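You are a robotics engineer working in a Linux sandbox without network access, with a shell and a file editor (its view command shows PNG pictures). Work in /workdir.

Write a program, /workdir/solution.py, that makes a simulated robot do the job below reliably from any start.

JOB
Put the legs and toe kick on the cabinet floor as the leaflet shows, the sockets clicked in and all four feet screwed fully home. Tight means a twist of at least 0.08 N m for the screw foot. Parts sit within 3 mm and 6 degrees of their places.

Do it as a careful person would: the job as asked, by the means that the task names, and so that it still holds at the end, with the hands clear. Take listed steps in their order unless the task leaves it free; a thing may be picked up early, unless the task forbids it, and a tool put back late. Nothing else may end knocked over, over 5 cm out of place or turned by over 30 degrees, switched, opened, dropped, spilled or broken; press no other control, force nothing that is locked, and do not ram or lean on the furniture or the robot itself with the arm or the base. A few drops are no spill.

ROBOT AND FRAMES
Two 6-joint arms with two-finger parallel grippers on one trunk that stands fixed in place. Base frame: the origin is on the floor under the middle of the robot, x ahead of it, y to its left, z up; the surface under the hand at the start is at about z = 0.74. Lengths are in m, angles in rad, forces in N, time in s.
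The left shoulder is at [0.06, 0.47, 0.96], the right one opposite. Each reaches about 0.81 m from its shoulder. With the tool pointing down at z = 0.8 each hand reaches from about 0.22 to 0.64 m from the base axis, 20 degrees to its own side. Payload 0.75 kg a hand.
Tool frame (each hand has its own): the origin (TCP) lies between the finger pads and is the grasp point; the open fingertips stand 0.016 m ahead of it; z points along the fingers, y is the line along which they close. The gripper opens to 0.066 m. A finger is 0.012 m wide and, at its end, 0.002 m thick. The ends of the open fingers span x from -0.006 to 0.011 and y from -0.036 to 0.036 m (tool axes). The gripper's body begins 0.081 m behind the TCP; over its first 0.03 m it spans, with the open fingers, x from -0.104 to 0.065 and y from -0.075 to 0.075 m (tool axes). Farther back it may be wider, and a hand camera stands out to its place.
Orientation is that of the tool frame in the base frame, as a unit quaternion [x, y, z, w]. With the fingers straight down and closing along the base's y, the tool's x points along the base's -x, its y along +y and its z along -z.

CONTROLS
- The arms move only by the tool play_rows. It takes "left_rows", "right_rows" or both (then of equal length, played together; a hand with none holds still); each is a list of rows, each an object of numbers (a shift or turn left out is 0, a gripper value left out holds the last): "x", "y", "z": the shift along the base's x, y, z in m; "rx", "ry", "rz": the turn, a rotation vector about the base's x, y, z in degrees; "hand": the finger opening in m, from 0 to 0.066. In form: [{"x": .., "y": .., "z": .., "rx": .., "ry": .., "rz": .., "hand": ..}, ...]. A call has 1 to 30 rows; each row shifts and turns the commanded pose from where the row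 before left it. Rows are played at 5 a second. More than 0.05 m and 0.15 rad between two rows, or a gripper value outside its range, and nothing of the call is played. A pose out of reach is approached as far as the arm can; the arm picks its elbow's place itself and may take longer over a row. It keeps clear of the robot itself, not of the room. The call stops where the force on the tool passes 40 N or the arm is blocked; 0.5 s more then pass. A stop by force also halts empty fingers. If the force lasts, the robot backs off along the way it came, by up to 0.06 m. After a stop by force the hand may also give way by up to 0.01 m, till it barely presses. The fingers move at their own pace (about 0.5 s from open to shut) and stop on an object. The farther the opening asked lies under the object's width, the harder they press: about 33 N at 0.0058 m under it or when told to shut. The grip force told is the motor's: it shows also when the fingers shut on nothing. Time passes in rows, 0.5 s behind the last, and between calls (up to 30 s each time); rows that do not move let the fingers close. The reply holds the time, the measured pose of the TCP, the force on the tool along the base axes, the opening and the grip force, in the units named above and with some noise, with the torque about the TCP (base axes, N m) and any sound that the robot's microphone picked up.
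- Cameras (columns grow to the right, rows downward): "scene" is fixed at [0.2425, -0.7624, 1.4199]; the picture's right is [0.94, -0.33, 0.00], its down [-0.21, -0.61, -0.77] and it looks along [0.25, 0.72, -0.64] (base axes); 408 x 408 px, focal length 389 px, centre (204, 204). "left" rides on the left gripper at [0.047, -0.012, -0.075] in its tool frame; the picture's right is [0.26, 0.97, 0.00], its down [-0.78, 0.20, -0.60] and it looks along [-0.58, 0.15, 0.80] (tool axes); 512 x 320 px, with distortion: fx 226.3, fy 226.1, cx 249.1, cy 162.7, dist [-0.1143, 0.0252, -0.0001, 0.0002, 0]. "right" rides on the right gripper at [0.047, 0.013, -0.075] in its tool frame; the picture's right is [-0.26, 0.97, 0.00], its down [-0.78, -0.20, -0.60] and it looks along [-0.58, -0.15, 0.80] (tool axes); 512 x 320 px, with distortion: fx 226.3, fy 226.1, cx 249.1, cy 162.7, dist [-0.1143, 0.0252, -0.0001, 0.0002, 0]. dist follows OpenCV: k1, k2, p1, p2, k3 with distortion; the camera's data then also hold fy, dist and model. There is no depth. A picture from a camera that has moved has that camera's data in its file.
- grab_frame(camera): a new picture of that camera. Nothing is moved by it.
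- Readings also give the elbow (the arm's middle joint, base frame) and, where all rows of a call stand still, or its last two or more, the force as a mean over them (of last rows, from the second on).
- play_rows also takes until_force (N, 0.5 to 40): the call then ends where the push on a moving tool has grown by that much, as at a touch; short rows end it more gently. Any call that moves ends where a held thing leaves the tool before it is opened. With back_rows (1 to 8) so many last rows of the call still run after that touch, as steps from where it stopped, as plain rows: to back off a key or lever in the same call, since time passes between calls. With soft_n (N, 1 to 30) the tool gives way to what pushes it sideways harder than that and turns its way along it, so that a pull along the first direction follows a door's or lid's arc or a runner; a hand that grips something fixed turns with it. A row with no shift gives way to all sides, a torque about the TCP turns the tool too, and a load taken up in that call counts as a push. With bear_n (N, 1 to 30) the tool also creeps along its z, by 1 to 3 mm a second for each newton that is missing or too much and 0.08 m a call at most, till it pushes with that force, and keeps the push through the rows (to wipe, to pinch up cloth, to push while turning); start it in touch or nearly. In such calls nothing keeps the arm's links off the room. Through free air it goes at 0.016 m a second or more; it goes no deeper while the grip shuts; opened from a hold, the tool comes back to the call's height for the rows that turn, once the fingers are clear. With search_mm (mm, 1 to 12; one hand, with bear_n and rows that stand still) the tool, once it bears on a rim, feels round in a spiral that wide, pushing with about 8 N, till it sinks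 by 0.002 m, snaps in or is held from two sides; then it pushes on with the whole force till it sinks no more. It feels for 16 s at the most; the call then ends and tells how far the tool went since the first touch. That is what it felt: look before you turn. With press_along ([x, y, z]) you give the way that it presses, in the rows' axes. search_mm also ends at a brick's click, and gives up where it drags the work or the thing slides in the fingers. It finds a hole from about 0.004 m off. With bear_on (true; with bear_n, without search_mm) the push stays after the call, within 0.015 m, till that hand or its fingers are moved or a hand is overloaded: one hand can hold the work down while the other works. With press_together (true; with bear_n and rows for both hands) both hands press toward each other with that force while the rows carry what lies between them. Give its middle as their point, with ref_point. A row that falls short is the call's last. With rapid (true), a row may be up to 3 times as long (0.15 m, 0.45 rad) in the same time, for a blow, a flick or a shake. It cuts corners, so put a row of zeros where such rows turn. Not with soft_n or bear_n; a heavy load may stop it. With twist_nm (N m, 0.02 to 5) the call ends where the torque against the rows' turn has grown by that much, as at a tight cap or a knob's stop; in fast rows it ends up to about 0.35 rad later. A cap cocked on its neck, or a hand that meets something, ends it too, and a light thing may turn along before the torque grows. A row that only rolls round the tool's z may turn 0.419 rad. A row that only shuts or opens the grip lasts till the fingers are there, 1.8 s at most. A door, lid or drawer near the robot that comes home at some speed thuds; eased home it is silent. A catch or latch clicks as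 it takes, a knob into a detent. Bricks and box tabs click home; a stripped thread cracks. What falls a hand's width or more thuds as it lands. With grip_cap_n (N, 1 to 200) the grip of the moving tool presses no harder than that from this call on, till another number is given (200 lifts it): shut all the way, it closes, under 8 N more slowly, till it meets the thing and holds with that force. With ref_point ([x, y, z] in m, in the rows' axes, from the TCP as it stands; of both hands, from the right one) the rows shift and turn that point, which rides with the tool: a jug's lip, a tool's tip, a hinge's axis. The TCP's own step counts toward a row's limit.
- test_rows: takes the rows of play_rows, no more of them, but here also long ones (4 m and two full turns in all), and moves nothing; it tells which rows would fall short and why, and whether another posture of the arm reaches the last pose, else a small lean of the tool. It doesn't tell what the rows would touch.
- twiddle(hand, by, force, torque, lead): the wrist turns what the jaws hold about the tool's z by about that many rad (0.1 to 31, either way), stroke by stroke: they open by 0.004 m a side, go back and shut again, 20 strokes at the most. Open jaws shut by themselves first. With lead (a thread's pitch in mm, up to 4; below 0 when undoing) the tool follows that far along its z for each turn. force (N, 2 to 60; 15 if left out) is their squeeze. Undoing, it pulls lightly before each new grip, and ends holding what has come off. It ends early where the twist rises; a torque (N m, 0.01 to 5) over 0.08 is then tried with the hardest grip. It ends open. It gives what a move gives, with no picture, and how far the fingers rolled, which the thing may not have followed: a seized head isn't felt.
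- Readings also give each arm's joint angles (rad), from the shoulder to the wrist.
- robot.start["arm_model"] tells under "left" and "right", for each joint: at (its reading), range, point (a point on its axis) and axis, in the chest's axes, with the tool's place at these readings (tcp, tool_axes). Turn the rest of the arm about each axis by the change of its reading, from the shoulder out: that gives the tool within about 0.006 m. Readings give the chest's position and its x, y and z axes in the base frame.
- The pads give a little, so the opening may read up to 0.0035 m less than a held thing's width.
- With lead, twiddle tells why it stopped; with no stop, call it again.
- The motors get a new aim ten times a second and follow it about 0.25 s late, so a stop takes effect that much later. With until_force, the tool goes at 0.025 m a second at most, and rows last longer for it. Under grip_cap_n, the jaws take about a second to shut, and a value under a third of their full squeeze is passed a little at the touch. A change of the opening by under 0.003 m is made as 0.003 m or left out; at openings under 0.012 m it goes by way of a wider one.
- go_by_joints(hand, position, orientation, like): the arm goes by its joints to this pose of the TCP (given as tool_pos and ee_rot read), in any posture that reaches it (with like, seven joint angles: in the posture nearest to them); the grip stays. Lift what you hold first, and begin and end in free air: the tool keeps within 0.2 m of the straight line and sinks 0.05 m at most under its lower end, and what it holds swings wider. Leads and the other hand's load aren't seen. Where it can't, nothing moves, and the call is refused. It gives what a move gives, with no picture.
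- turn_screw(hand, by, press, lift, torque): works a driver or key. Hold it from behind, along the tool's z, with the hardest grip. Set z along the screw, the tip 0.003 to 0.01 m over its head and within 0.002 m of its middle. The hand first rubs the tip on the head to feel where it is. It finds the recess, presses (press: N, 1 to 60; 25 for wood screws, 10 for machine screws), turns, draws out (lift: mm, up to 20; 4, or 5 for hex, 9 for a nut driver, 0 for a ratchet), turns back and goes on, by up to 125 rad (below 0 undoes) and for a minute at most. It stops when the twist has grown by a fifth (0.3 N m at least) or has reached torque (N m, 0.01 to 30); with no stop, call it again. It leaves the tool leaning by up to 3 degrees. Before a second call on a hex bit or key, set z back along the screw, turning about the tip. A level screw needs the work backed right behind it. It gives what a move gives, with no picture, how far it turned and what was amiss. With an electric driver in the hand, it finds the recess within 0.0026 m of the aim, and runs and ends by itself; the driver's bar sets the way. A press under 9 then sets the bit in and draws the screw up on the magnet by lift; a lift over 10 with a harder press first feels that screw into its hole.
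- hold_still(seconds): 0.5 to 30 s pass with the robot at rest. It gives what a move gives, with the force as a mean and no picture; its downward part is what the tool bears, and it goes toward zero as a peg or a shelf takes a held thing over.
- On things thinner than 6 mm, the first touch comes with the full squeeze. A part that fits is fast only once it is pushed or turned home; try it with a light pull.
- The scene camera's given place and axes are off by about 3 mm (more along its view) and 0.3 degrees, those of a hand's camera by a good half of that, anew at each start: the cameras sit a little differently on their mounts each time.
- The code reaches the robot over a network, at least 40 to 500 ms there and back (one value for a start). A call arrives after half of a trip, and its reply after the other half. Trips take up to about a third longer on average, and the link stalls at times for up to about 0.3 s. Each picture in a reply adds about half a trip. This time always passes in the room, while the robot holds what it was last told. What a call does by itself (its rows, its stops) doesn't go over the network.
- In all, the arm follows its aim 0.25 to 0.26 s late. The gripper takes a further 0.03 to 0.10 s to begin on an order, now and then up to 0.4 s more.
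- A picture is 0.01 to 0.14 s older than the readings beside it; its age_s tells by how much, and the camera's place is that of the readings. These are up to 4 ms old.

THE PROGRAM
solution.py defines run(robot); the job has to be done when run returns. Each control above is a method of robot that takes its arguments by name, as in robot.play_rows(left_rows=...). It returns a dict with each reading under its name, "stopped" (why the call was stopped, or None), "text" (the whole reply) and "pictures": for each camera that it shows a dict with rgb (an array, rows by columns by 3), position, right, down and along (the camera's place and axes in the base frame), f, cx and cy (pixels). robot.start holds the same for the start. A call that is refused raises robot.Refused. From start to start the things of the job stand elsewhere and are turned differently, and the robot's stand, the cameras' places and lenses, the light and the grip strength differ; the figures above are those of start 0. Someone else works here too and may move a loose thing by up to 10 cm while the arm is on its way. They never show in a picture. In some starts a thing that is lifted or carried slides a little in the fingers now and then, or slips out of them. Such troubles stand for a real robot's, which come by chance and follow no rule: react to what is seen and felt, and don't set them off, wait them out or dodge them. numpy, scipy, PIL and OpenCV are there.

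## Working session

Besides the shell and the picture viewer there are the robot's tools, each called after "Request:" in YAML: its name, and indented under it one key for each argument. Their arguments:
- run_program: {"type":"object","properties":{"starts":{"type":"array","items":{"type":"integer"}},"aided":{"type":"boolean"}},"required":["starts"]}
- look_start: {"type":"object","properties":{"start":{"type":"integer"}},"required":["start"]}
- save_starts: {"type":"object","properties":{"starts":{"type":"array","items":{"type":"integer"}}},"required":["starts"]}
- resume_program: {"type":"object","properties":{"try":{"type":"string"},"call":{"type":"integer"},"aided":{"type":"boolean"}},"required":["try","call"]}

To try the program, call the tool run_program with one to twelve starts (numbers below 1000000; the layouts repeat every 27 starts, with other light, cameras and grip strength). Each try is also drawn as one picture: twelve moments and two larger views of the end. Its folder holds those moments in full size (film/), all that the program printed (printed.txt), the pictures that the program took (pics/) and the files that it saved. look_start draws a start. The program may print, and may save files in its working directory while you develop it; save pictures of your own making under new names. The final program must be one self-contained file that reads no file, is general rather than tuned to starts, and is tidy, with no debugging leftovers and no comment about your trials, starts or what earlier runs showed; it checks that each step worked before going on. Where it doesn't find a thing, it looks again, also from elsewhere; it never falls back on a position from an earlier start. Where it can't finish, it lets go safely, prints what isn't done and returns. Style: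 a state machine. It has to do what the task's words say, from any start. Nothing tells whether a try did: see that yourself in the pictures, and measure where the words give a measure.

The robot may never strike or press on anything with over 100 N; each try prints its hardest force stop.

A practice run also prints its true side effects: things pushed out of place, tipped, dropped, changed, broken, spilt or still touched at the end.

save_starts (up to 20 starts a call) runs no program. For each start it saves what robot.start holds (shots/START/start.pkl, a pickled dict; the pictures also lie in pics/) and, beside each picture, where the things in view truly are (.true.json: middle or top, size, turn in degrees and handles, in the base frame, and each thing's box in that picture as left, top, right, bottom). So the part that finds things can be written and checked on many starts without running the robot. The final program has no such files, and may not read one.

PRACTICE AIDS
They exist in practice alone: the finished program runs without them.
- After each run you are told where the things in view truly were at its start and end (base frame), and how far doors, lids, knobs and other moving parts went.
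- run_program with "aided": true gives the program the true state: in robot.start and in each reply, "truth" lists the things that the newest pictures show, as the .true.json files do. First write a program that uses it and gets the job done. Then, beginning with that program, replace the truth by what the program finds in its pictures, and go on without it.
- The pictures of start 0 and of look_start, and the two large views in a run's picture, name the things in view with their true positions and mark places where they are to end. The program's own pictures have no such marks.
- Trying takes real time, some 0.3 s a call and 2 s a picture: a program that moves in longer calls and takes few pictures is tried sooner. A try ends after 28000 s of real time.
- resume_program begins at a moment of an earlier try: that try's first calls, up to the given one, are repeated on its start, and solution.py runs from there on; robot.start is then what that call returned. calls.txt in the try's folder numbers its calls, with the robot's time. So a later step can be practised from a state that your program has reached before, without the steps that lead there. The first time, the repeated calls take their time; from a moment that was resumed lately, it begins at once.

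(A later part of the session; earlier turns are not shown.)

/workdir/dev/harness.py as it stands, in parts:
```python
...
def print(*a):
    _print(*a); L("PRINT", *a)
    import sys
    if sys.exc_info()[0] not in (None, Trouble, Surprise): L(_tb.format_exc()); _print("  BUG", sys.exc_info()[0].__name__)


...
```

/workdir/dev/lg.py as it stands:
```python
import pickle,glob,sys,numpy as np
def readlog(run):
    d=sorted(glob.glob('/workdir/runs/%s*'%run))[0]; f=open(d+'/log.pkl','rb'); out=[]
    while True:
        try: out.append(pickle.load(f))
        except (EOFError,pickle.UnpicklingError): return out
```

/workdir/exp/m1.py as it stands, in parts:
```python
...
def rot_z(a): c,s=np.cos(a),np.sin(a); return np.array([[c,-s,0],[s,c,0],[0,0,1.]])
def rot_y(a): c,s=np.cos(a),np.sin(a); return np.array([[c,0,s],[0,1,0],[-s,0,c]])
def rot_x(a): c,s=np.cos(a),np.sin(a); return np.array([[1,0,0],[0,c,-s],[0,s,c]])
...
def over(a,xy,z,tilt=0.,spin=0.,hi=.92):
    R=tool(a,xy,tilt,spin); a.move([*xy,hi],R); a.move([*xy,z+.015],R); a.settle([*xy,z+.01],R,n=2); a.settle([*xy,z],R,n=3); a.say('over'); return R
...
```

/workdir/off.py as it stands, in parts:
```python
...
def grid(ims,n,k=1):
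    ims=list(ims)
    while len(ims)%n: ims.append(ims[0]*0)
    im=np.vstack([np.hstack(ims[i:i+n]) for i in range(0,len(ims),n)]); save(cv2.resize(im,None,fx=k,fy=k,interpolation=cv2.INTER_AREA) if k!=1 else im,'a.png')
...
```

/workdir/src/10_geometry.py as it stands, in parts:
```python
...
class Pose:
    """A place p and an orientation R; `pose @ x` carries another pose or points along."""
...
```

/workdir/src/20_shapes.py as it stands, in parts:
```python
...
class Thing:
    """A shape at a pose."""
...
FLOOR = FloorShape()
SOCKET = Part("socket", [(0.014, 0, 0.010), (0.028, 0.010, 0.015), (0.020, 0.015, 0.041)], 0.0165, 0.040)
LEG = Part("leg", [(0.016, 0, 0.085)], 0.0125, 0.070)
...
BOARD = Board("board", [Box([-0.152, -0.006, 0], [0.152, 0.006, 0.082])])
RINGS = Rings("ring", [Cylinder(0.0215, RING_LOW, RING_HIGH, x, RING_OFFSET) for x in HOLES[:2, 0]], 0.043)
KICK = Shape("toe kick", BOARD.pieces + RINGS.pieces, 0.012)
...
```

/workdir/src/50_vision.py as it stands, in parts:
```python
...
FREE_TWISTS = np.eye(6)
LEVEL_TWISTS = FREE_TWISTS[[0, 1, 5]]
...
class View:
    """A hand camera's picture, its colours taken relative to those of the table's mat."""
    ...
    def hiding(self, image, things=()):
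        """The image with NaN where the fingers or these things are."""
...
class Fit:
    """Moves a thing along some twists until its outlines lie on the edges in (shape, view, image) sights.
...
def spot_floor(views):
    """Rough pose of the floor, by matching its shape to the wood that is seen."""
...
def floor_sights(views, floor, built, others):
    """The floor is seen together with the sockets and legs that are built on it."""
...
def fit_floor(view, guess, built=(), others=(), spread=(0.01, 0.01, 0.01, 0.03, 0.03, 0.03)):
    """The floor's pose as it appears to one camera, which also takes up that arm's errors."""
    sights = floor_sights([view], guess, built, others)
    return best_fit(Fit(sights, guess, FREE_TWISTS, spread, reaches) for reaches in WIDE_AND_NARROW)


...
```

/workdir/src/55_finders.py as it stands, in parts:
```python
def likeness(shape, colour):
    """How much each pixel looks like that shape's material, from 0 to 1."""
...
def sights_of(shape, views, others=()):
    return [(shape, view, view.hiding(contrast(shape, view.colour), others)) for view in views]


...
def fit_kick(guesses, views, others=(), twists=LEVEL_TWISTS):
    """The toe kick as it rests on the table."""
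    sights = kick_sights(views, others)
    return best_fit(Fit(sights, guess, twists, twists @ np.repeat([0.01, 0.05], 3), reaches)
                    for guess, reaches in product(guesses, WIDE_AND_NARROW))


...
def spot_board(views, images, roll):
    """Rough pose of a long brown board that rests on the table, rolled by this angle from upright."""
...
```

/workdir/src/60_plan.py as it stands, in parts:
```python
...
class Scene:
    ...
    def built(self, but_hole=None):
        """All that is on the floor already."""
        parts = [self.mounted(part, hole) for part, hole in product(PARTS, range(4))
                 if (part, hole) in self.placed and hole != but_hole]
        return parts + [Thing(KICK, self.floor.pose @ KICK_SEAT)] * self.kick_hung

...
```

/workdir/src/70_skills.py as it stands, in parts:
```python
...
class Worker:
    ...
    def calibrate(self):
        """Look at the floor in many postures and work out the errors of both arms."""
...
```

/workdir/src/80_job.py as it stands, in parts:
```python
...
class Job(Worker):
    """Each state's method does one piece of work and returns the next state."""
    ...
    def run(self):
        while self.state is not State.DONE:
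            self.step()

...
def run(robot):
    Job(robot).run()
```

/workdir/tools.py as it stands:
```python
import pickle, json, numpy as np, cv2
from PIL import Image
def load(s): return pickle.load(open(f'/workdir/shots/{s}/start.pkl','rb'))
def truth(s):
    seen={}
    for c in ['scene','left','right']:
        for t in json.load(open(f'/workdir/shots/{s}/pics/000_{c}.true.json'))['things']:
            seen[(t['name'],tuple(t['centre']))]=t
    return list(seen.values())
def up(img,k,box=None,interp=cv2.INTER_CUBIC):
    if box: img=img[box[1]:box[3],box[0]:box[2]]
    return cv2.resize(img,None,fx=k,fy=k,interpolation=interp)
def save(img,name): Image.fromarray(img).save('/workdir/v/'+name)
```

```bash
cd /workdir && cat dev/replay.py && sed -n 95,254p src/20_shapes.py && ls runs/079_start129/pics | grep png | sort -n | awk -F_ '$1>330 && $1<480' | tr '\n' ' '; sed -n '330,400p' runs/079_start129/calls.txt | cut -c1-150
```

```text
"""helpers: job,view = at(RUN, call) rebuilds the scene of the last checkpoint before a call and the view taken at that call"""
import sys,glob,pickle,os,numpy as np,cv2
sys.path[:0]=['/workdir/dev','/workdir']
from lg import readlog
from tools import *
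np.set_printoptions(precision=1,suppress=True,linewidth=190)
exec(compile(''.join(open(f).read()+'\n' for f in sorted(glob.glob('/workdir/src/*.py'))),'src','exec'))
_h=open('/workdir/dev/harness.py').read()
exec(_h[_h.index('_SH = '):_h.index('_LOG =')]); exec(_h[_h.index('def _P('):_h.index('def _traced')])
_logs={}
def logof(run):
    if run not in _logs: _logs[run]=readlog(run)
    return _logs[run]
def startof(run):
    s=dict(logof(run)[0][3])
    if len(s.get('pictures',{}))<3: s['pictures']=load(int(sorted(glob.glob('/workdir/runs/%s*'%run))[0].split('start')[-1]))['pictures']
    return s
def at(run,call):
    d=sorted(glob.glob('/workdir/runs/%s*'%run))[0]; n0,ck=[c for c in pickle.load(open(d+'/ck.pkl','rb')) if c[0]<call][-1]
    class R: start=startof(run)
    job=Job(R); restore(job,ck); view=None
    for name,n,k,r in logof(run)[1:]:
        if n<=n0 or n>call: continue
        if name=='grab_frame':
            if k['camera']!='scene':
                view=View(job.arms[k['camera']=='right'],r['pictures'][k['camera']]); view.truth=r.get('truth'); view.n=n
        else:
            job.arms['right_rows' in k or k.get('hand')=='right'].note(r)
    return job,view
def draw(v,items,g=.6,k=2,im=None):
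    im=(255*np.clip(v.colour/2.6,0,1)**g).astype(np.uint8) if im is None else im; im=up(im,k)
    for sh,po in items:
        P,N=sh.outline(po.inverse@v.pose.p)
        for u in v.pixels(po@P):
            if abs(u).max()<2000: cv2.circle(im,tuple(np.round(((u+.5)*k-.5)*4).astype(int).tolist()),4,(255,0,0),-1,cv2.LINE_AA,2)
    return im
def grid(ims,n,k=1):
    ims=list(ims)
    while len(ims)%n: ims.append(ims[0]*0)
    im=np.vstack([np.hstack(ims[i:i+n]) for i in range(0,len(ims),n)]); save(cv2.resize(im,None,fx=k,fy=k,interpolation=cv2.INTER_AREA) if k!=1 else im,'a.png')
fmt=_fmt
def stock(run,call):
    """job and the views of the take_stock that begins at that call (first round)"""
    cs=[n for name,n,k,r in logof(run)[1:] if name=='grab_frame' and n>call][:12]
    job,_=at(run,cs[0]); vs=[]
    for c in cs:
        _,v=at(run,c); v.arm=job.arms[v.arm.name=='right']; vs.append(v)
    return job,vs
    def covers(self, eye, points):
        return np.any([piece.crossed(eye, points - eye) for piece in self.pieces], 0)

    def outline(self, eye):
        """The silhouette as seen from the eye: points and outward normals."""
        points, tangents, outward = map(np.vstack, zip(*[piece.edges(eye) for piece in self.pieces]))
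        normals = across(eye, points, tangents, outward)
        free = ~self.covers(eye, points + 0.0007 * normals)
        return points[free], normals[free]


HOLES = np.array([[-0.11, -0.05, 0], [0.11, -0.05, 0], [-0.11, 0.08, 0], [0.11, 0.08, 0]])
FLOOR_HALF = np.array([0.152, 0.12, 0.0])
FLOOR_THICKNESS = 0.018
HOLE_RADIUS = 0.0146


class FloorShape(Shape):
    """The floor, told by the edges of its top face and of the black pieces on it; its FRONT edge lies toward -y."""

    def __init__(self, black=()):
        super().__init__("cabinet floor", [Box(-FLOOR_HALF, FLOOR_HALF + FLOOR_THICKNESS * UP)])
        self.black = black and Shape("fittings", black)
        points, outward = [], []
        for sign in (-1, 1):
            for side, out in ((lattice(np.arange(-0.146, 0.147, 0.004), [sign * FLOOR_HALF[1]], [0]), [0, sign, 0]),
                              (lattice([sign * FLOOR_HALF[0]], np.arange(-0.114, 0.115, 0.004), [0]), [sign, 0, 0])):
                points.append(side)
                outward.append(0 * side + out)
        for hole in HOLES:
            points.append(hole + HOLE_RADIUS * circle(32))
            outward.append(-circle(32))
        self.rim, self.outward = np.vstack(points) + FLOOR_THICKNESS * UP, np.vstack(outward)

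    def outline(self, eye):
        """Points and normals that lead from light to dark."""
        normals = across(eye, self.rim, np.cross(UP, self.outward), self.outward)
        if not self.black:
            return self.rim, normals
        free = ~self.black.covers(eye, self.rim + 0.003 * normals) & ~self.black.covers(eye, self.rim)
        points, outward = self.black.outline(eye)
        return np.vstack([self.rim[free], points]), np.vstack([normals[free], -outward])


class Part(Shape):
    """A small round part: (radius, low, high) steps along its axis, and a bore in its top.

    falls are the tilts in degrees at which it comes to rest when it is knocked over.
    """

    def __init__(self, name, steps, bore, grip_height, ribs=0.0, falls=()):
        super().__init__(name, [Cylinder(*step) for step in steps], 2 * steps[-1][0], ribs)
        self.bore, self.grip_height, self.head = bore, grip_height, self.pieces[-1].middle
        self.rests = [Pose(-np.r_[(R @ self.head)[:2], (self.skin @ R[2]).min()], R)
                      for R in map(rot_y, np.radians([0, *falls]))]

    def outline(self, eye):
        points, normals = super().outline(eye)
        if self.bore and eye[2] > self.height:
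            rim = self.bore * circle(32) + self.height * UP
            points = np.vstack([points, rim])
            normals = np.vstack([normals, across(eye, rim, np.cross(UP, circle(32)), circle(32))])
        return points, normals


class Ends(Shape):
    """A round part, told by the rim of that flat end which faces the eye."""

    def ring(self, eye, share):
        end, z = (self.pieces[-1], self.height) if eye[2] > self.height / 2 else (self.pieces[0], 0)
        return share * end.radius * circle(32) + z * UP

    def outline(self, eye):
        return self.ring(eye, 1), across(eye, self.ring(eye, 1), np.cross(UP, circle(32)), circle(32))

    def face(self, eye):
        return np.vstack([self.ring(eye, share) for share in (0.2, 0.4, 0.6, 0.8)])


class Board(Shape):
    """The toe kick's board alone, told by all of its edges."""

    def outline(self, eye):
        edges = self.pieces[0].edges(eye, faces=(1, 2))
        free = ~RINGS.covers(eye, edges[0])
        return edges[0][free], across(eye, *edges)[free]


class Rings(Shape):
    """The toe kick's rings alone, as far as they are clear of the board."""

    def outline(self, eye):
        points, normals = super().outline(eye)
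        free = (points[:, 1] > 0.02) & ((eye[1] > 0) | ~BOARD.covers(eye, points + 0.001 * normals))
        return points[free], normals[free]


class Taper:
    """The hull between two sets of corners; it only serves as something that moves."""

    def __init__(self, first, second):
        self.skin = np.linspace(first, second, 7).reshape(-1, 3)


def fingers(opening):
    """Blade and knuckle of both fingers, in the tool frame."""
    def section(half_width, inner, outer, z, sign):
        return lattice([-half_width, 0, half_width], sign * (opening / 2 + np.array([inner, outer])), [z])

    return [Taper(section(*first, sign), section(*second, sign)) for sign in (-1, 1) for first, second in (
        ((0.0065, 0.0005, 0.0027, 0.0172), (0.021, 0.002, 0.021, -0.045)),
        ((0.027, 0.002, 0.024, -0.046), (0.027, 0.002, 0.024, -0.08)))]


@lru_cache
def hand_shape(opening):
    return Shape("hand", fingers(opening) + [
        Box([-0.025, -0.075, -0.1], [0.025, 0.075, -0.078]), Box([0.03, -0.035, -0.095], [0.065, 0.035, -0.072]),
        Box([-0.104, -0.025, -0.14], [-0.03, 0.025, -0.095]), Box([-0.04, -0.029, -0.23], [0.04, 0.029, -0.1])])


class Thing:
    """A shape at a pose."""

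    def __init__(self, shape, pose):
        self.shape, self.pose = shape, pose

    @property
    def skin(self):
        return self.pose @ self.shape.skin

    def distance(self, points):
        return self.shape.distance(self.pose.inverse @ points)


RING_OFFSET, RING_LOW, RING_HIGH = 0.0365, 0.044, 0.058

FLOOR = FloorShape()
SOCKET = Part("socket", [(0.014, 0, 0.010), (0.028, 0.010, 0.015), (0.020, 0.015, 0.041)], 0.0165, 0.040)
LEG = Part("leg", [(0.016, 0, 0.085)], 0.0125, 0.070)
FOOT = Part("foot", [(0.011, 0, 0.018), (0.0224, 0.018, 0.034)], 0, 0.033, ribs=0.0013, falls=(54, 90, 180))
FOOT_HEAD = Shape("head", FOOT.pieces[1:], ribs=FOOT.ribs)
FOOT_RIBS = Shape("ribs", [FOOT.pieces[0], Cylinder(0.023, 0.018, 0.034)], ribs=FOOT.ribs)   # as seen from close by
FOOT_ENDS = Ends("ends", [Cylinder(0.0105, 0, 0.018), Cylinder(0.022, 0.018, 0.034)])
PARTS = (SOCKET, LEG, FOOT)
BOARD = Board("board", [Box([-0.152, -0.006, 0], [0.152, 0.006, 0.082])])
RINGS = Rings("ring", [Cylinder(0.0215, RING_LOW, RING_HIGH, x, RING_OFFSET) for x in HOLES[:2, 0]], 0.043)
KICK = Shape("toe kick", BOARD.pieces + RINGS.pieces, 0.012)
RACK = Shape("rack", [Box([0, -0.16, 0], [0.09, 0.16, 0.03])])   # room left to the toe kick's rack, behind the floor

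# Where each kind of part ends up, over its hole in the floor's frame, and how deep it goes in.
SEAT_HEIGHT = {SOCKET: 0.008, LEG: 0.023, FOOT: 0.099}
SEAT_DEPTH = {SOCKET: 0.010, LEG: 0.026, FOOT: 0.009}
THREAD_LENGTH, THREAD_TURN = 0.009, 6 * np.pi
KICK_SEAT = Pose([0, HOLES[0, 1] - RING_OFFSET, FLOOR_THICKNESS])
KICK_RISE = SEAT_HEIGHT[LEG] + LEG.height - FLOOR_THICKNESS - RING_LOW   # where its rings leave the legs
RING_MOUTHS = np.array([[x, RING_OFFSET, RING_LOW] for x in HOLES[:2, 0]])
BETWEEN_RINGS = RING_MOUTHS.mean(0)


336_left.png 338_left.png 353_left.png 356_right.png 359_right.png 377_right.png 381_right.png 391_right.png 393_right.png 395_right.png 397_right.png 400_right.png 403_right.png 407_left.png 409_left.png 411_left.png 413_left.png 416_left.png 419_left.png 421_left.png 423_left.png 428_left.png 430_left.png 434_left.png 439_right.png 442_right.png 446_right.png 448_right.png 452_right.png 458_right.png 460_right.png 462_right.png 464_right.png 466_right.png 469_right.png 474_left.png 476_left.png 478_left.png 330 818.8 s grab_frame
331 826.0 s play_rows
332 831.3 s play_rows
333 831.6 s grab_frame
334 833.5 s play_rows
335 835.3 s play_rows
336 837.0 s play_rows
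337 839.0 s play_rows
338 841.5 s play_rows
339 842.6 s go_by_joints
340 843.6 s go_by_joints
341 850.9 s play_rows
342 854.4 s play_rows
343 854.7 s grab_frame
344 861.1 s play_rows
345 861.4 s grab_frame
346 867.8 s play_rows
347 868.1 s grab_frame
348 874.7 s play_rows
349 875.0 s grab_frame
350 881.6 s play_rows
351 882.0 s grab_frame
352 889.0 s play_rows
353 890.4 s play_rows
354 890.8 s grab_frame
355 897.8 s play_rows
356 899.4 s play_rows
357 904.8 s play_rows
358 905.1 s grab_frame
359 911.7 s play_rows
360 912.1 s grab_frame
361 918.5 s play_rows
362 918.8 s grab_frame
363 925.5 s play_rows
364 925.7 s grab_frame
365 932.4 s play_rows
366 932.7 s grab_frame
367 939.7 s play_rows
368 941.1 s play_rows
369 941.4 s grab_frame
370 971.2 s play_rows
371 971.5 s grab_frame
372 977.9 s play_rows
373 978.2 s grab_frame
374 985.2 s play_rows
375 992.0 s play_rows
376 993.5 s play_rows
377 993.8 s grab_frame
378 999.4 s play_rows
379 999.7 s grab_frame
380 1006.7 s play_rows
381 1013.6 s play_rows
382 1016.0 s play_rows
383 1016.3 s grab_frame
384 1023.4 s play_rows
385 1026.8 s play_rows
386 1033.6 s play_rows
387 1034.8 s play_rows
388 1035.1 s grab_frame
389 1041.6 s play_rows
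390 1041.9 s grab_frame
391 1049.0 s play_rows
392 1055.8 s play_rows
393 1057.2 s play_rows
394 1057.5 s grab_frame
395 1063.0 s play_rows
396 1063.3 s grab_frame
397 1070.4 s play_rows
398 1077.2 s play_rows
399 1079.6 s play_rows
400 1080.0 s grab_frame
```

```bash
cd /workdir && python - <<'E'
import cv2,numpy as np
d='runs/079_start129/pics/'
ims=[cv2.imread(d+n+'.png') for n in ['356_right','359_right','377_right','381_right','397_right','400_right','403_right','448_right','452_right']]
ims=[(255*(i/255.)**.7).astype(np.uint8) for i in ims]
cv2.imwrite('v/a.png',np.vstack([np.hstack(ims[i:i+3]) for i in (0,3,6)]))
E
cat dev/harness.py; cat src/50_vision.py
```

```text
# ================================================================ development harness
import pickle as _pk, time as _time, os as _os, traceback as _tb
np.set_printoptions(precision=1, suppress=True, linewidth=200)
_SH = {"cabinet floor": FLOOR, "socket": SOCKET, "leg": LEG, "foot": FOOT, "toe kick": KICK}
_TN = {"socket": "leg socket", "leg": "cabinet leg", "foot": "screw foot", "toe kick": "toe kick", "cabinet floor": "cabinet floor"}
_LOG = open("log.txt", "w")
_print = print
_depth = [0]


def L(*a):
    _print("  " * _depth[0] + " ".join(str(x) for x in a), file=_LOG, flush=True)


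def print(*a):
    _print(*a); L("PRINT", *a)
    import sys
    if sys.exc_info()[0] not in (None, Trouble, Surprise): L(_tb.format_exc()); _print("  BUG", sys.exc_info()[0].__name__)


class Proxy:
    def __init__(s, robot, n=0):
        s.r, s.start, s.Refused, s.n, s.truth, s.clock = robot, robot.start, robot.Refused, n, robot.start.get("truth"), 0
        s.f = open("log.pkl", "wb"); _pk.dump(("start", n, {}, dict(robot.start)), s.f)

    def __getattr__(s, name):
        def call(**k):
            drop = False
            if DROP and name == "play_rows":
                arm = s.job.arms["right_rows" in k]; rows = k[arm.name + "_rows"]
                if "left" not in s.__dict__:
                    s.left = int(np.random.default_rng(int(s.start["pictures"]["scene"]["rgb"].sum()) + s.n // 1000).integers(*DROP))
                if arm.carried and arm.carried.shape is KICK and s.left >= 0:
                    if s.left < len(rows):
                        rows = rows[:s.left + 2] + [{}] * 3; rows[s.left] = dict(rows[s.left], hand=0.03); rows[-2] = dict(hand=0.0)
                        k = {arm.name + "_rows": rows}; drop = True; L("PRINT forced drop")
                        s.left = -1
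                    else: s.left -= len(rows)
            try:
                rep = getattr(s.r, name)(**k)
                if drop: rep = dict(rep, stopped="dropped", **{arm.name + "_opening": 0.0})
            except s.Refused as e:
                L("REFUSED", name, e); raise
            s.n += 1; s.clock = rep.get("clock", s.clock)
            if rep.get("truth"): s.truth = rep["truth"]
            _pk.dump((name, s.n, k, dict(rep)), s.f); s.f.flush()
            extra = [l for l in rep["text"].split("\n") if "heard" in l or "short" in l or "reach" in l]
            if name != "grab_frame":
                a = "left" if "left_rows" in k or k.get("hand") == "left" else "right"
                rows = k.get(a + "_rows", [])
                if VERBOSE or rep["stopped"] or extra:
                    L("#%d t%.0f" % (s.n, s.clock), a[0], len(rows), {x: y for x, y in k.items() if "rows" not in x and name == "play_rows"} or "", "p", np.array(rep[a + "_tool_pos"]) * 1e3,
                      "F", np.array(rep.get(a + "_mean force", rep[a + "_contact_force"])), "M", np.array(rep[a + "_moment"]) * 100,
                      "o%.1f" % (rep[a + "_opening"] * 1e3), rep["stopped"] or "", *extra)
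            else:
                s.pic = s.n
            return rep
        return call


def _P(p): return None if p is None else (p.p, p.R)
def _T(t): return None if t is None else (t.shape.name, _P(t.pose))
def _t(d): return None if d is None else Thing(_SH[d[0]], Pose(*d[1]))


def export(job):
    sc = job.scene
    return dict(state=job.state.name, table=sc.table and (sc.table.middle-sc.table.half,sc.table.middle+sc.table.half), origin=job.origin and [_P(p) for p in job.origin], floor=_T(sc.floor), kick=_T(sc.kick), rack=sc.rack and _P(sc.rack.pose), loose=[_T(t) for t in sc.loose],
                placed=[(p.name, h) for p, h in sc.placed], tight=set(sc.tight), hung=sc.kick_hung, down=sc.kick_down, turned=list(sc.turned),
                arms=[dict(errors=a.chain.errors, mat=a.mat, carried=_T(a.carried), q=a.q, opening=a.opening, mount=_P(a.mount), aim=a.aim, lead=a.lead, adrift=a.adrift) for a in job.arms])


def restore(job, d):
    sc = job.scene; sc.table = Box(*(d.get("table") or ([.25,-.6,0],[1,.6,2]))); job.origin = d.get("origin") and tuple(p and Pose(*p) for p in d["origin"])
    job.state = State[d["state"]]; sc.floor, sc.kick, sc.loose = _t(d["floor"]), _t(d["kick"]), [_t(t) for t in d["loose"]]
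    sc.rack = d["rack"] and Thing(Shape("rack", [Box([0, -0.16, 0], [0.09, 0.16, 0.03])]), Pose(*d["rack"]))
    sc.placed = {(_SH[n], h) for n, h in d["placed"]}; sc.tight = set(d.get("tight", ())); sc.kick_hung = d["hung"]; sc.kick_down = d.get("down", d["hung"]); sc.turned = d.get("turned", [0.0] * 4)
    for a, e in zip(job.arms, d["arms"]):
        a.chain = Chain(a.side, e["errors"]); a.mat, a.carried, a.q, a.opening, a.mount, a.aim, a.lead = e["mat"], _t(e["carried"]), e["q"], e["opening"], Pose(*e["mount"]), e["aim"], e["lead"]; a.adrift = e.get("adrift", True)


def _fmt(x):
    if isinstance(x, Arm): return x.name[0].upper()
    if isinstance(x, Thing): return "%s@%s" % (x.shape.name, _fmt(x.pose))
    if isinstance(x, Pose): return "<%s y%.1f l%.1f>" % (x.p * 1e3, np.degrees(x.yaw), np.degrees(min(x.lean, np.pi - x.lean)))
    if isinstance(x, Shape): return x.name
    if isinstance(x, Fit): return "%s share %.2f n %d" % (_fmt(x.pose), x.share, x.count)
    if isinstance(x, View): return "view"
    if isinstance(x, np.ndarray): return str(x * 1e3)
    if isinstance(x, (list, tuple)): return "[%d]" % len(x) if len(x) > 4 else "[" + ",".join(map(_fmt, x)) + "]"
    if isinstance(x, float): return '%.1f' % (x * 1e3)
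    return str(x)


def _traced(owner, name, quiet=False):
    get, put = (owner.__getitem__, owner.__setitem__) if isinstance(owner, dict) else (lambda n: getattr(owner, n), lambda n, v: setattr(owner, n, v))
    try: f = get(name)
    except (KeyError, AttributeError): return

    def g(*a, **k):
        if not quiet: L(">", name, *[_fmt(x) for x in a if not isinstance(x, Worker)], "#%d" % _PX.n)
        _depth[0] += 1
        try:
            r = f(*a, **k)
        finally:
            _depth[0] -= 1
        if r is not None or quiet: L("  =" if not quiet else "=" + name + "#%d" % _PX.n, _fmt(r))
        return r
    put(name, g)


for _n in TRACED: _traced(Job, _n)
for _n in QUIET: _traced(globals(), _n, True); _traced(Arm, _n, True)


def run(robot):
    global _PX, RESUME
    d = None
    if RESUME:
        def _far(r):
            a = [c for c in _pk.load(open("/workdir/runs/%s/ck.pkl" % r[0], "rb")) if c[0] == r[1]][-1][1]["arms"]
            return sum(length(Chain(s).pose(e["q"]).p - robot.start[k + "_tool_pos"]) for s, k, e in zip((1, -1), ("left", "right"), a))
        RESUME = min(RESUME, key=_far); L("PRINT resume", RESUME, _far(RESUME))
        n, d = [c for c in _pk.load(open("/workdir/runs/%s/ck.pkl" % RESUME[0], "rb")) if c[0] == RESUME[1]][-1]
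        if "pictures" not in robot.start or len(robot.start["pictures"]) < 3:
            robot.start["pictures"] = load_start(RESUME[0])["pictures"]
    _PX = Proxy(robot, RESUME[1] if RESUME else 0)
    job, cks, t0 = Job(_PX), [], _time.process_time()
    _PX.job = job
    if d: restore(job, d)
    while job.state is not State.DONE:
        cks.append((_PX.n, export(job))); _pk.dump(cks, open("ck.pkl", "wb"))
        L("STEP", job.state.name, "call", _PX.n, "t%.0f cpu%.0f" % (_PX.clock, _time.process_time() - t0))
        if STOP(job): break
        try:
            job.step()
        except Exception:
            L(_tb.format_exc()); raise
    L("END call", _PX.n, "t%.0f cpu%.0f" % (_PX.clock, _time.process_time() - t0))
    _print("troubles", job.troubles, "calls", _PX.n)


def load_start(name):
    return _pk.load(open("/workdir/runs/%s/log.pkl" % name, "rb"))[3]
# ---------------------------------------------------------------- seeing

MAT_SPOTS = lattice(np.arange(0.27, 0.75, 0.012), np.arange(-0.56, 0.56, 0.012), [TABLE])
CELL = 0.004
PLAN_XS, PLAN_YS = np.arange(0.1, 0.8, CELL), np.arange(-0.62, 0.62, CELL)
FREE_TWISTS = np.eye(6)
LEVEL_TWISTS = FREE_TWISTS[[0, 1, 5]]
# Pixels within which edges are sought, round by round; a wide search may catch on a neighbour's edge.
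WIDE_AND_NARROW = ((12, 8, 5, 3, 2, 2), (4, 3, 2, 2, 2))


def ramp(value, low, high):
    return np.clip((value - low) / (high - low), 0, 1)


def sample(image, pixels):
    """Values of an image between its pixels; NaN outside of it."""
    where = np.clip(pixels, -9, 9999).astype(np.float32).reshape(-1, 1, 2)
    parts = [cv2.remap(image, where[i:i + 30000], None, cv2.INTER_LINEAR, borderValue=(np.nan,) * 4)
             for i in range(0, len(where), 30000)]
    return np.concatenate(parts or [np.zeros(0)]).reshape(pixels.shape[:-1] + image.shape[2:])


class View:
    """A hand camera's picture, its colours taken relative to those of the table's mat."""

    def __init__(self, arm, picture):
        self.arm = arm
        self.q = arm.ideal.solve(camera_pose(picture) @ arm.mount.inverse)
        self.focal = np.array([picture["f"], picture["fy"]])
        self.centre = np.array([picture["cx"], picture["cy"]]) - 0.5
        self.distortion = picture["dist"][:2]
        self.colour = cv2.GaussianBlur(picture["rgb"].astype(np.float32), (0, 0), 0.7)
        self.update()
        self.fingers = np.zeros(self.colour.shape[:2], np.uint8)
        for piece in fingers(arm.opening):
            self.paint(self.fingers, self.tool @ piece.skin)
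        self.colour /= self.mat_colour()

    def update(self):
        self.tool = self.arm.chain.pose(self.q)
        self.pose = self.tool @ self.arm.camera_on(self.arm.chain)

    def mat_colour(self):
        """The mat is the least red of the bright things on the table; its hue is steady for a camera."""
        spots = sample(self.hiding(self.colour), self.pixels(MAT_SPOTS)) + 0.01
        spots = spots[~np.isnan(spots[:, 0])]
        if self.arm.mat is None:
            spots = spots[spots[:, 1] > 0.35 * np.percentile(spots[:, 1], 85)]
            redness = spots[:, 0] / spots[:, 1]
            self.arm.mat = np.median(spots[redness < np.percentile(redness, 8) + 0.05], 0)
        spots = spots / self.arm.mat
        spots = spots[(abs(spots / spots[:, 1:2] - 1).max(1) < 0.04) & (spots[:, 1] > 0.6)]
        return self.arm.mat * (np.median(spots, 0) if len(spots) > 15 else 1)

    def bent(self, flat):
        square = (flat ** 2).sum(-1, keepdims=True)
        return flat * (1 + self.distortion[0] * square + self.distortion[1] * square ** 2) * self.focal + self.centre

    def flat(self, points):
        local = self.pose.inverse @ points
        return local[..., :2] / np.maximum(local[..., 2:], 1e-3)

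    def pixels(self, points):
        return self.bent(self.flat(points))

    def paint(self, mask, points):
        """Fill in the convex hull of some points."""
        points = points[(points - self.pose.p) @ self.pose.R[:, 2] > 0.004]
        if len(points) > 2:
            hull = cv2.convexHull(self.flat(points).astype(np.float32))[:, 0]
            rim = np.linspace(hull, np.roll(hull, -1, 0), 12, axis=1).reshape(-1, 2)
            cv2.fillPoly(mask, [np.clip(self.bent(rim), -5000, 5000).round().astype(np.int32)], 1)

    def cover(self, thing):
        """Count a thing in the hand as one of the fingers."""
        for piece in thing.shape.pieces:
            self.paint(self.fingers, thing.pose @ piece.skin)

    def hiding(self, image, things=()):
        """The image with NaN where the fingers or these things are."""
        mask = self.fingers.copy()
        for thing in things:
            for piece in thing.shape.pieces:
                self.paint(mask, thing.pose @ piece.skin)
        image = image.astype(np.float32)
        image[cv2.dilate(mask, np.ones((7, 7), np.uint8)) > 0] = np.nan
        return image


def find_edges(view, image, points, normals, reach):
    """Search across predicted edge points for the steepest outward fall of an image.

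    Returns the offsets in pixels, how sure each one is (0 to 1, NaN if hidden) and pixels per metre.
    """
    pixels = view.pixels(points)
    direction = (view.pixels(points + 1e-4 * normals) - pixels) / 1e-4
    offsets = np.arange(-reach - 1, reach + 1.1, 0.5)
    profile = sample(image, pixels[:, None] + offsets[:, None] * unit(direction)[:, None])
    fall, offsets = profile[:, :-2] - profile[:, 2:], offsets[1:-1]
    if fall.ndim == 3:
        fall = length(fall)
    hidden = np.isnan(fall[:, len(offsets) // 2])
    peaks = (fall[:, 1:-1] >= fall[:, :-2]) & (fall[:, 1:-1] > fall[:, 2:])
    merit = np.where(peaks, fall[:, 1:-1], 0) * np.exp(-0.5 * (offsets[1:-1] / reach) ** 2)
    rows, best = np.arange(len(points)), merit.argmax(1)
    before, peak, after = (np.nan_to_num(fall[rows, best + i]) for i in range(3))
    found = offsets[best + 1] + np.clip(0.25 * (before - after) / np.minimum(before - 2 * peak + after, -1e-9), -1, 1)
    sure = ramp(peak, 0.015, 0.06) * peaks[rows, best]
    return found, np.where(hidden, np.nan, sure), np.maximum(length(direction), 1)


class Fit:
    """Moves a thing along some twists until its outlines lie on the edges in (shape, view, image) sights.

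    pose is the result, information its inverse covariance from the pictures alone, count the
    number of outline points that were found and share their part of all that were in sight.
    """

    def __init__(self, sights, pose, twists, spread, reaches):
        self.pose, moved, prior = pose, np.zeros(len(twists)), np.diag(1 / np.square(spread))
        for reach in reaches:
            slopes, offsets, sure = self.measure(sights, reach)
            slopes, weights, step = slopes @ twists.T, sure, 0 * moved
            for width in max(reach / 4, 0.4) * np.array([3, 2, 1, 1]):
                weights = sure / (width ** 2 + (offsets - slopes @ step) ** 2)
                self.information = slopes.T @ (slopes * weights[:, None])
                step = np.linalg.solve(self.information + prior, slopes.T @ (weights * offsets) - prior @ moved)
            self.pose, moved = self.pose.nudged(step @ twists), moved + step
        self.count = sure[abs(offsets - slopes @ step) < 1].sum()
        self.share = self.count / max(len(sure), 1)

    def measure(self, sights, reach):
        found = []
        for shape, view, image in sights:
            points, normals = shape.outline(self.pose.inverse @ view.pose.p)
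            points, normals = self.pose @ points, normals @ self.pose.R.T
            blur = max(shape.ribs * view.focal[0] / length(self.pose @ (shape.height * UP) - view.pose.p), 1)
            offsets, sure, scale = find_edges(view, image, points, normals, round(reach * blur ** 0.7))
            slopes = np.c_[normals, np.cross(points - self.pose.p, normals)] * scale[:, None]
            found.append(np.c_[slopes / blur, offsets / blur, sure][~np.isnan(sure)])
        found = np.vstack(found)
        return found[:, :6], found[:, 6], found[:, 7]


def best_fit(fits):
    return max(fits, key=lambda fit: fit.count)


def mean_seen(values, least=1):
    """Mean over the first axis of the values that are not NaN; NaN if there are too few."""
    seen = (~np.isnan(values)).sum(0)
    return np.where(seen >= least, np.nansum(values, 0) / np.maximum(seen, 1), np.nan)


def seen_at(views, images, points):
    """What the images of these views show at some points, on average."""
    return mean_seen(np.array([sample(image, view.pixels(points)) for view, image in zip(views, images)]))


def woodiness(colour):
    return ramp(colour[..., 0], 1.5, 1.8) * ramp(colour[..., 0] / (colour[..., 2] + 0.01), 1.15, 1.3)


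def matness(colour):
    green = colour[..., 1:2] + 0.01
    return ramp(-abs(colour / green - 1).max(-1), -0.1, -0.05) * ramp(green[..., 0], 0.4, 0.55)


def spot_table(views):
    """A box for the table, whose edges are those of its mat."""
    xs, ys = np.arange(0.15, 0.6, 0.003), np.arange(-0.7, 0.7, 0.003)
    spots = lattice(xs, ys, [TABLE])
    mat = seen_at(views, [view.hiding(matness(view.colour)) for view in views], spots).reshape(len(xs), -1)
    rows = mean_seen(mat.T[abs(ys) < 0.5]) > 0.3
    columns = mean_seen(mat[rows]) > 0.6
    if not columns.any():
        raise Trouble("the table is not seen")
    return Box([xs[rows].min(), ys[columns].min(), 0], [1, ys[columns].max(), 2])


def from_above(views, images, z):
    """A plan of what these images show at a height over the table, on average."""
    return seen_at(views, images, lattice(PLAN_XS, PLAN_YS, [TABLE + z])).reshape(len(PLAN_XS), -1)


def best_match(layers):
    """The pose on the table where (plan, pattern) layers match best; a pattern weighs points near that pose."""
    steps, best = np.arange(-54, 55) * CELL, (-np.inf, None)
    for yaw in np.radians(np.arange(0, 360, 3)):
        local = lattice(steps, steps, [0]) @ rot_z(yaw)
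        score = sum(cv2.filter2D(np.nan_to_num(plan), -1, pattern(local).reshape(len(steps), -1).astype(np.float32),
                                 borderType=cv2.BORDER_CONSTANT) for plan, pattern in layers)
        if score.max() > best[0]:
            row, column = np.unravel_index(score.argmax(), score.shape)
            best = (score.max(), upright(PLAN_XS[row], PLAN_YS[column], yaw=yaw))
    return best[1]


def spot_floor(views):
    """Rough pose of the floor, by matching its shape to the wood that is seen."""
    def pattern(local):
        beyond, in_hole = (abs(local) - FLOOR_HALF)[:, :2].max(1), length(local[:, None] - HOLES).min(1) < HOLE_RADIUS
        return np.select([in_hole, beyond < -0.02, beyond < 0, beyond < 0.02], [-1, 0.3, 1, -1])

    wood = from_above(views, [view.hiding(woodiness(view.colour)) for view in views], FLOOR_THICKNESS)
    return best_match([(2 * wood - 1, pattern)])


def floor_sights(views, floor, built, others):
    """The floor is seen together with the sockets and legs that are built on it."""
    black = [thing for thing in built if thing.shape in (SOCKET, LEG)]
    shape = FloorShape([piece.shifted(floor.inverse @ thing.pose.p)
                        for thing in black for piece in thing.shape.pieces[-2:]])
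    others = [thing for thing in [*built, *others] if thing not in black]
    return [(shape, view, view.hiding(np.minimum(view.colour[..., 0], 3), others)) for view in views]


def fit_floor(view, guess, built=(), others=(), spread=(0.01, 0.01, 0.01, 0.03, 0.03, 0.03)):
    """The floor's pose as it appears to one camera, which also takes up that arm's errors."""
    sights = floor_sights([view], guess, built, others)
    return best_fit(Fit(sights, guess, FREE_TWISTS, spread, reaches) for reaches in WIDE_AND_NARROW)


def calibrate(arms, sightings, floor):
    """Give the arms the errors that best explain (view, floor fit) pairs; returns the floor's pose."""
    jitter = np.diag(np.repeat([0.0003, 0.0012], 3) ** 2)
    records = [(view, view.pose.inverse @ fit.pose,
                np.linalg.cholesky(np.linalg.inv(4 * np.linalg.inv(fit.information) + jitter)).T)
               for view, fit in sightings]

    def unpack(values):
        errors = values[3:].reshape(len(arms), -1) * ERROR_SPREAD
        return floor.nudged(0.01 * values[:3] @ LEVEL_TWISTS), {a: Chain(a.side, e) for a, e in zip(arms, errors)}

    def misfit(values):
        pose, chains = unpack(values)
        misses = [weight @ pose.way_to(chains[v.arm].pose(v.q) @ v.arm.camera_on(chains[v.arm]) @ seen)
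                  for v, seen, weight in records]
        return np.r_[values[3:], np.concatenate([miss / (1 + miss @ miss / 50) ** 0.25 for miss in misses])]

    start = np.concatenate([np.zeros(3)] + [arm.chain.errors / ERROR_SPREAD for arm in arms])
    floor, chains = unpack(least_squares(misfit, start, ftol=1e-4, max_nfev=8).x)
    for arm in arms:
        arm.chain = chains[arm]
    return floor
```

View /workdir/v/a.png

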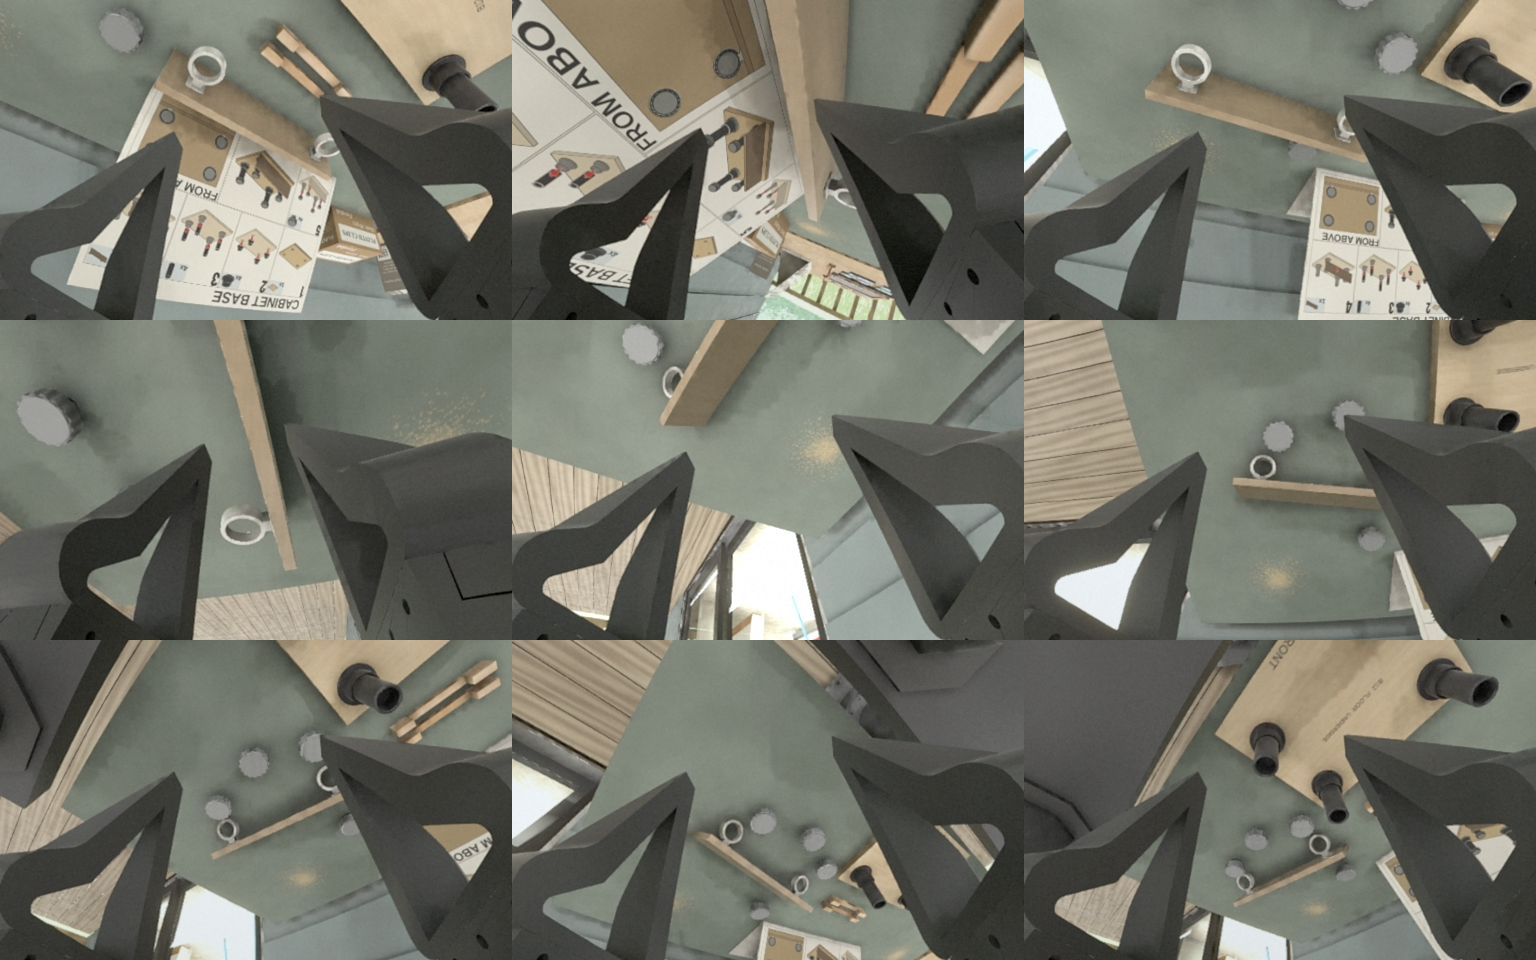

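```bash
cd /workdir && cat runs/079_start129/pics/403_right.json | head -c 900; echo; ls runs/079_start129/pics | grep png | sort -n | head -24 | tr '\n' ' '; cat > dev/clean_replay.py <<'E'
"""Rebuild a job from the pictures of a clean run."""
exec(open('/workdir/dev/replay.py').read())
import json
from PIL import Image
def pics(run):
    d=sorted(glob.glob('/workdir/runs/%s*'%run))[0]+'/pics/'
    fs=sorted(glob.glob(d+'*.png'),key=lambda f:int(os.path.basename(f).split('_')[0]))
    return {os.path.basename(f)[:-4]:f for f in fs}
def picture(f):
    j=json.load(open(f[:-4]+'.json')); j['rgb']=np.array(Image.open(f).convert('RGB')); return j
def cleanjob(run,start):
    class R: pass
    R.start=load(start)
    job=Job(R); P=pics(run); names=[n for n in P if not n.startswith('000')][:16]
    sightings,floor=[],None
    for n in names:
        arm=job.arms['right' in n]; view=View(arm,picture(P[n]))
        guess=floor if sightings and sightings[-1][0].arm is arm else spot_floor([view])
        fit=fit_floor(view,guess)
        if fit.share>.7 and fit.count>60:
            sightings.append((view,fit)); floor=calibrate(job.arms,sightings,guess if floor is None else floor)
    job.scene.floor=Thing(FLOOR,floor)
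    job.view=lambda n: View(job.arms['right' in n],picture(P[n]))
    job.names=list(P)
    return job
E
grep -n "def load" -A8 tools.py; ls shots | tr '\n' ' '
```

```text
{"position": [0.2902, -0.1927, 1.0935], "right": [0.7047, 0.709, -0.027], "down": [0.5721, -0.5453, 0.6127], "along": [0.4197, -0.4473, -0.7898], "f": 226.3, "cx": 249.1, "cy": 162.7, "fy": 226.1, "dist": [-0.1143, 0.0252, -0.0001, 0.0002, 0], "model": "radial", "age_s": 0.119}
000_left.png 000_right.png 000_scene.png 007_left.png 011_left.png 015_left.png 019_left.png 023_left.png 026_left.png 029_left.png 033_left.png 041_right.png 045_right.png 049_right.png 053_right.png 056_right.png 059_right.png 061_right.png 065_right.png 071_right.png 073_right.png 076_right.png 078_right.png 081_right.png 3:def load(s): return pickle.load(open(f'/workdir/shots/{s}/start.pkl','rb'))
4-def truth(s):
5-    seen={}
6-    for c in ['scene','left','right']:
7-        for t in json.load(open(f'/workdir/shots/{s}/pics/000_{c}.true.json'))['things']:
8-            seen[(t['name'],tuple(t['centre']))]=t
9-    return list(seen.values())
10-def up(img,k,box=None,interp=cv2.INTER_CUBIC):
11-    if box: img=img[box[1]:box[3],box[0]:box[2]]
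0 1 10 11 12 13 14 15 16 17 18 19 2 20 21 22 23 24 25 26 27 28 29 3 30 31 32 33 34 35 36 37 38 39 4 5 6 7 8 9 
```

Request:
save_starts:
  starts: [129]

```text
shots/129: start.pkl, pics/000_scene.true.json, pics/000_right.true.json, pics/000_left.true.json
```

```bash
cd /workdir && cat > v/t1.py <<'E'
exec(open('/workdir/dev/clean_replay.py').read())
job=cleanjob('079_start129',129); sc=job.scene
print(fmt(sc.floor))
sc.placed={(p,h) for p in (SOCKET,LEG) for h in range(4)}
ns=[n for n in job.names if 391<=int(n.split('_')[0])<=452]
print(ns)
views=[job.view(n) for n in ns]
sights = floor_sights(views, sc.floor.pose, sc.built(), [])
fit = Fit(sights, sc.floor.pose, LEVEL_TWISTS, (0.01, 0.01, 0.05), (8, 5, 3, 2)); sc.floor.pose=fit.pose; print(fmt(fit))
others=sc.built()
for vs in (views[:12],views):
    images=[v.hiding(likeness(KICK,v.colour),others) for v in vs]
    rings, middle = sights_of(RINGS, vs, others), BOARD.pieces[0].middle
    for roll in np.radians([0, -41, 90, -65, 20]):
        board = spot_board(vs, images, roll); print(round(np.degrees(roll)),fmt(board))
        for R in (np.eye(3), rot_x(np.pi), rot_y(np.pi), rot_z(np.pi)):
            guess = board @ Pose(middle - R @ middle, R)
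            if guess.lean > 2: continue
            if roll: guess = fit_kick([guess, over(guess, 0.012)], vs, others, FREE_TWISTS).pose
            fit = fit_kick([guess], vs, others, FREE_TWISTS if roll else LEVEL_TWISTS)
            print('    ',fmt(fit), round(Fit(rings, fit.pose, FREE_TWISTS[:3], [0.002] * 3, (5, 3, 2)).share,2))
ims=[]
for v in views[:6]+views[17:20]:
    im=(255*np.clip(v.colour/2.6,0,1)**.6).astype(np.uint8); l=likeness(KICK,v.colour)
    im[...,0]=np.maximum(im[...,0],255*l); im[...,2]=im[...,2]*(1-l); ims.append(im)
grid(ims,3)
E
python v/t1.py
```

```text
cabinet floor@<[342.2  -4.4 740. ] y-86.6 l0.0>
['391_right', '393_right', '395_right', '397_right', '400_right', '403_right', '407_left', '409_left', '411_left', '413_left', '416_left', '419_left', '421_left', '423_left', '428_left', '430_left', '434_left', '439_right', '442_right', '446_right', '448_right', '452_right']
<[337.8 -10.3 740. ] y-87.3 l0.0> share 0.86 n 2537
0 <[636. 612. 740.] y0.0 l0.0>
     <[643.9 625.7 740. ] y0.4 l0.0> share 0.49 n 546 0.17
     <[649.  625.9 740. ] y-179.5 l0.0> share 0.39 n 567 0.16
-41 <[756.  472.  743.9] y102.0 l41.0>
     <[772.7 490.1 717.6] y98.1 l32.0> share 0.41 n 876 0.11
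     <[772.5 490.2 719. ] y-82.1 l32.6> share 0.42 n 905 0.17
90 <[304.  -8. 746.] y-90.0 l90.0>
     <[298.4  -9.8 742.2] y-87.0 l82.9> share 0.48 n 217 0.11
     <[217.2 -13.1 753.2] y-87.0 l82.9> share 0.52 n 210 0.0
     <[217.2 -13.3 753.2] y92.9 l82.7> share 0.51 n 212 0.0
     <[298.4  -9.3 742.7] y93.0 l82.7> share 0.54 n 213 0.0
-65 <[600.  592.  745.4] y0.0 l65.0>
     <[592.4 599.7 762.3] y-1.6 l49.0> share 0.51 n 479 0.0
     <[599.6 603.3 758.1] y-179.6 l49.7> share 0.39 n 468 0.15
20 <[496.  616.  742.1] y-3.0 l20.0>
     <[495.4 622.3 744.4] y-0.7 l24.6> share 0.40 n 384 0.11
     <[496.  621.6 745.3] y178.6 l24.2> share 0.36 n 370 0.07
0 <[284.  -8. 740.] y111.0 l0.0>
     <[283.9  -7.8 740. ] y111.7 l0.0> share 0.22 n 223 0.15
     <[284.2  -7.4 740. ] y-68.6 l0.0> share 0.20 n 219 0.06
-41 <[756.  472.  743.9] y102.0 l41.0>
     <[773.5 489.6 717.6] y97.7 l32.5> share 0.39 n 1503 0.13
     <[775.3 492.1 722.3] y-81.2 l35.8> share 0.39 n 1415 0.19
90 <[304.  -8. 746.] y-87.0 l90.0>
     <[299.6 -12.1 750.6] y-87.2 l88.6> share 0.48 n 349 0.04
     <[217.7 -16.  751.8] y-87.1 l89.6> share 0.52 n 272 0.16
     <[217.7 -16.  751.8] y92.8 l89.4> share 0.52 n 312 0.05
     <[299.7 -11.9 752.3] y92.8 l89.7> share 0.60 n 353 0.0
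-65 <[264.  -12.  745.4] y-66.0 l65.0>
     <[267.2 -16.9 737.4] y-67.4 l68.6> share 0.25 n 246 0.09
     <[262.5 -10.6 731.2] y112.8 l71.2> share 0.21 n 247 0.07
20 <[292.   -4.  742.1] y-66.0 l20.0>
     <[282.6  -1.  740.6] y-63.6 l17.5> share 0.22 n 248 0.07
     <[290.6  -9.4 743.7] y116.2 l18.4> share 0.25 n 258 0.28
```

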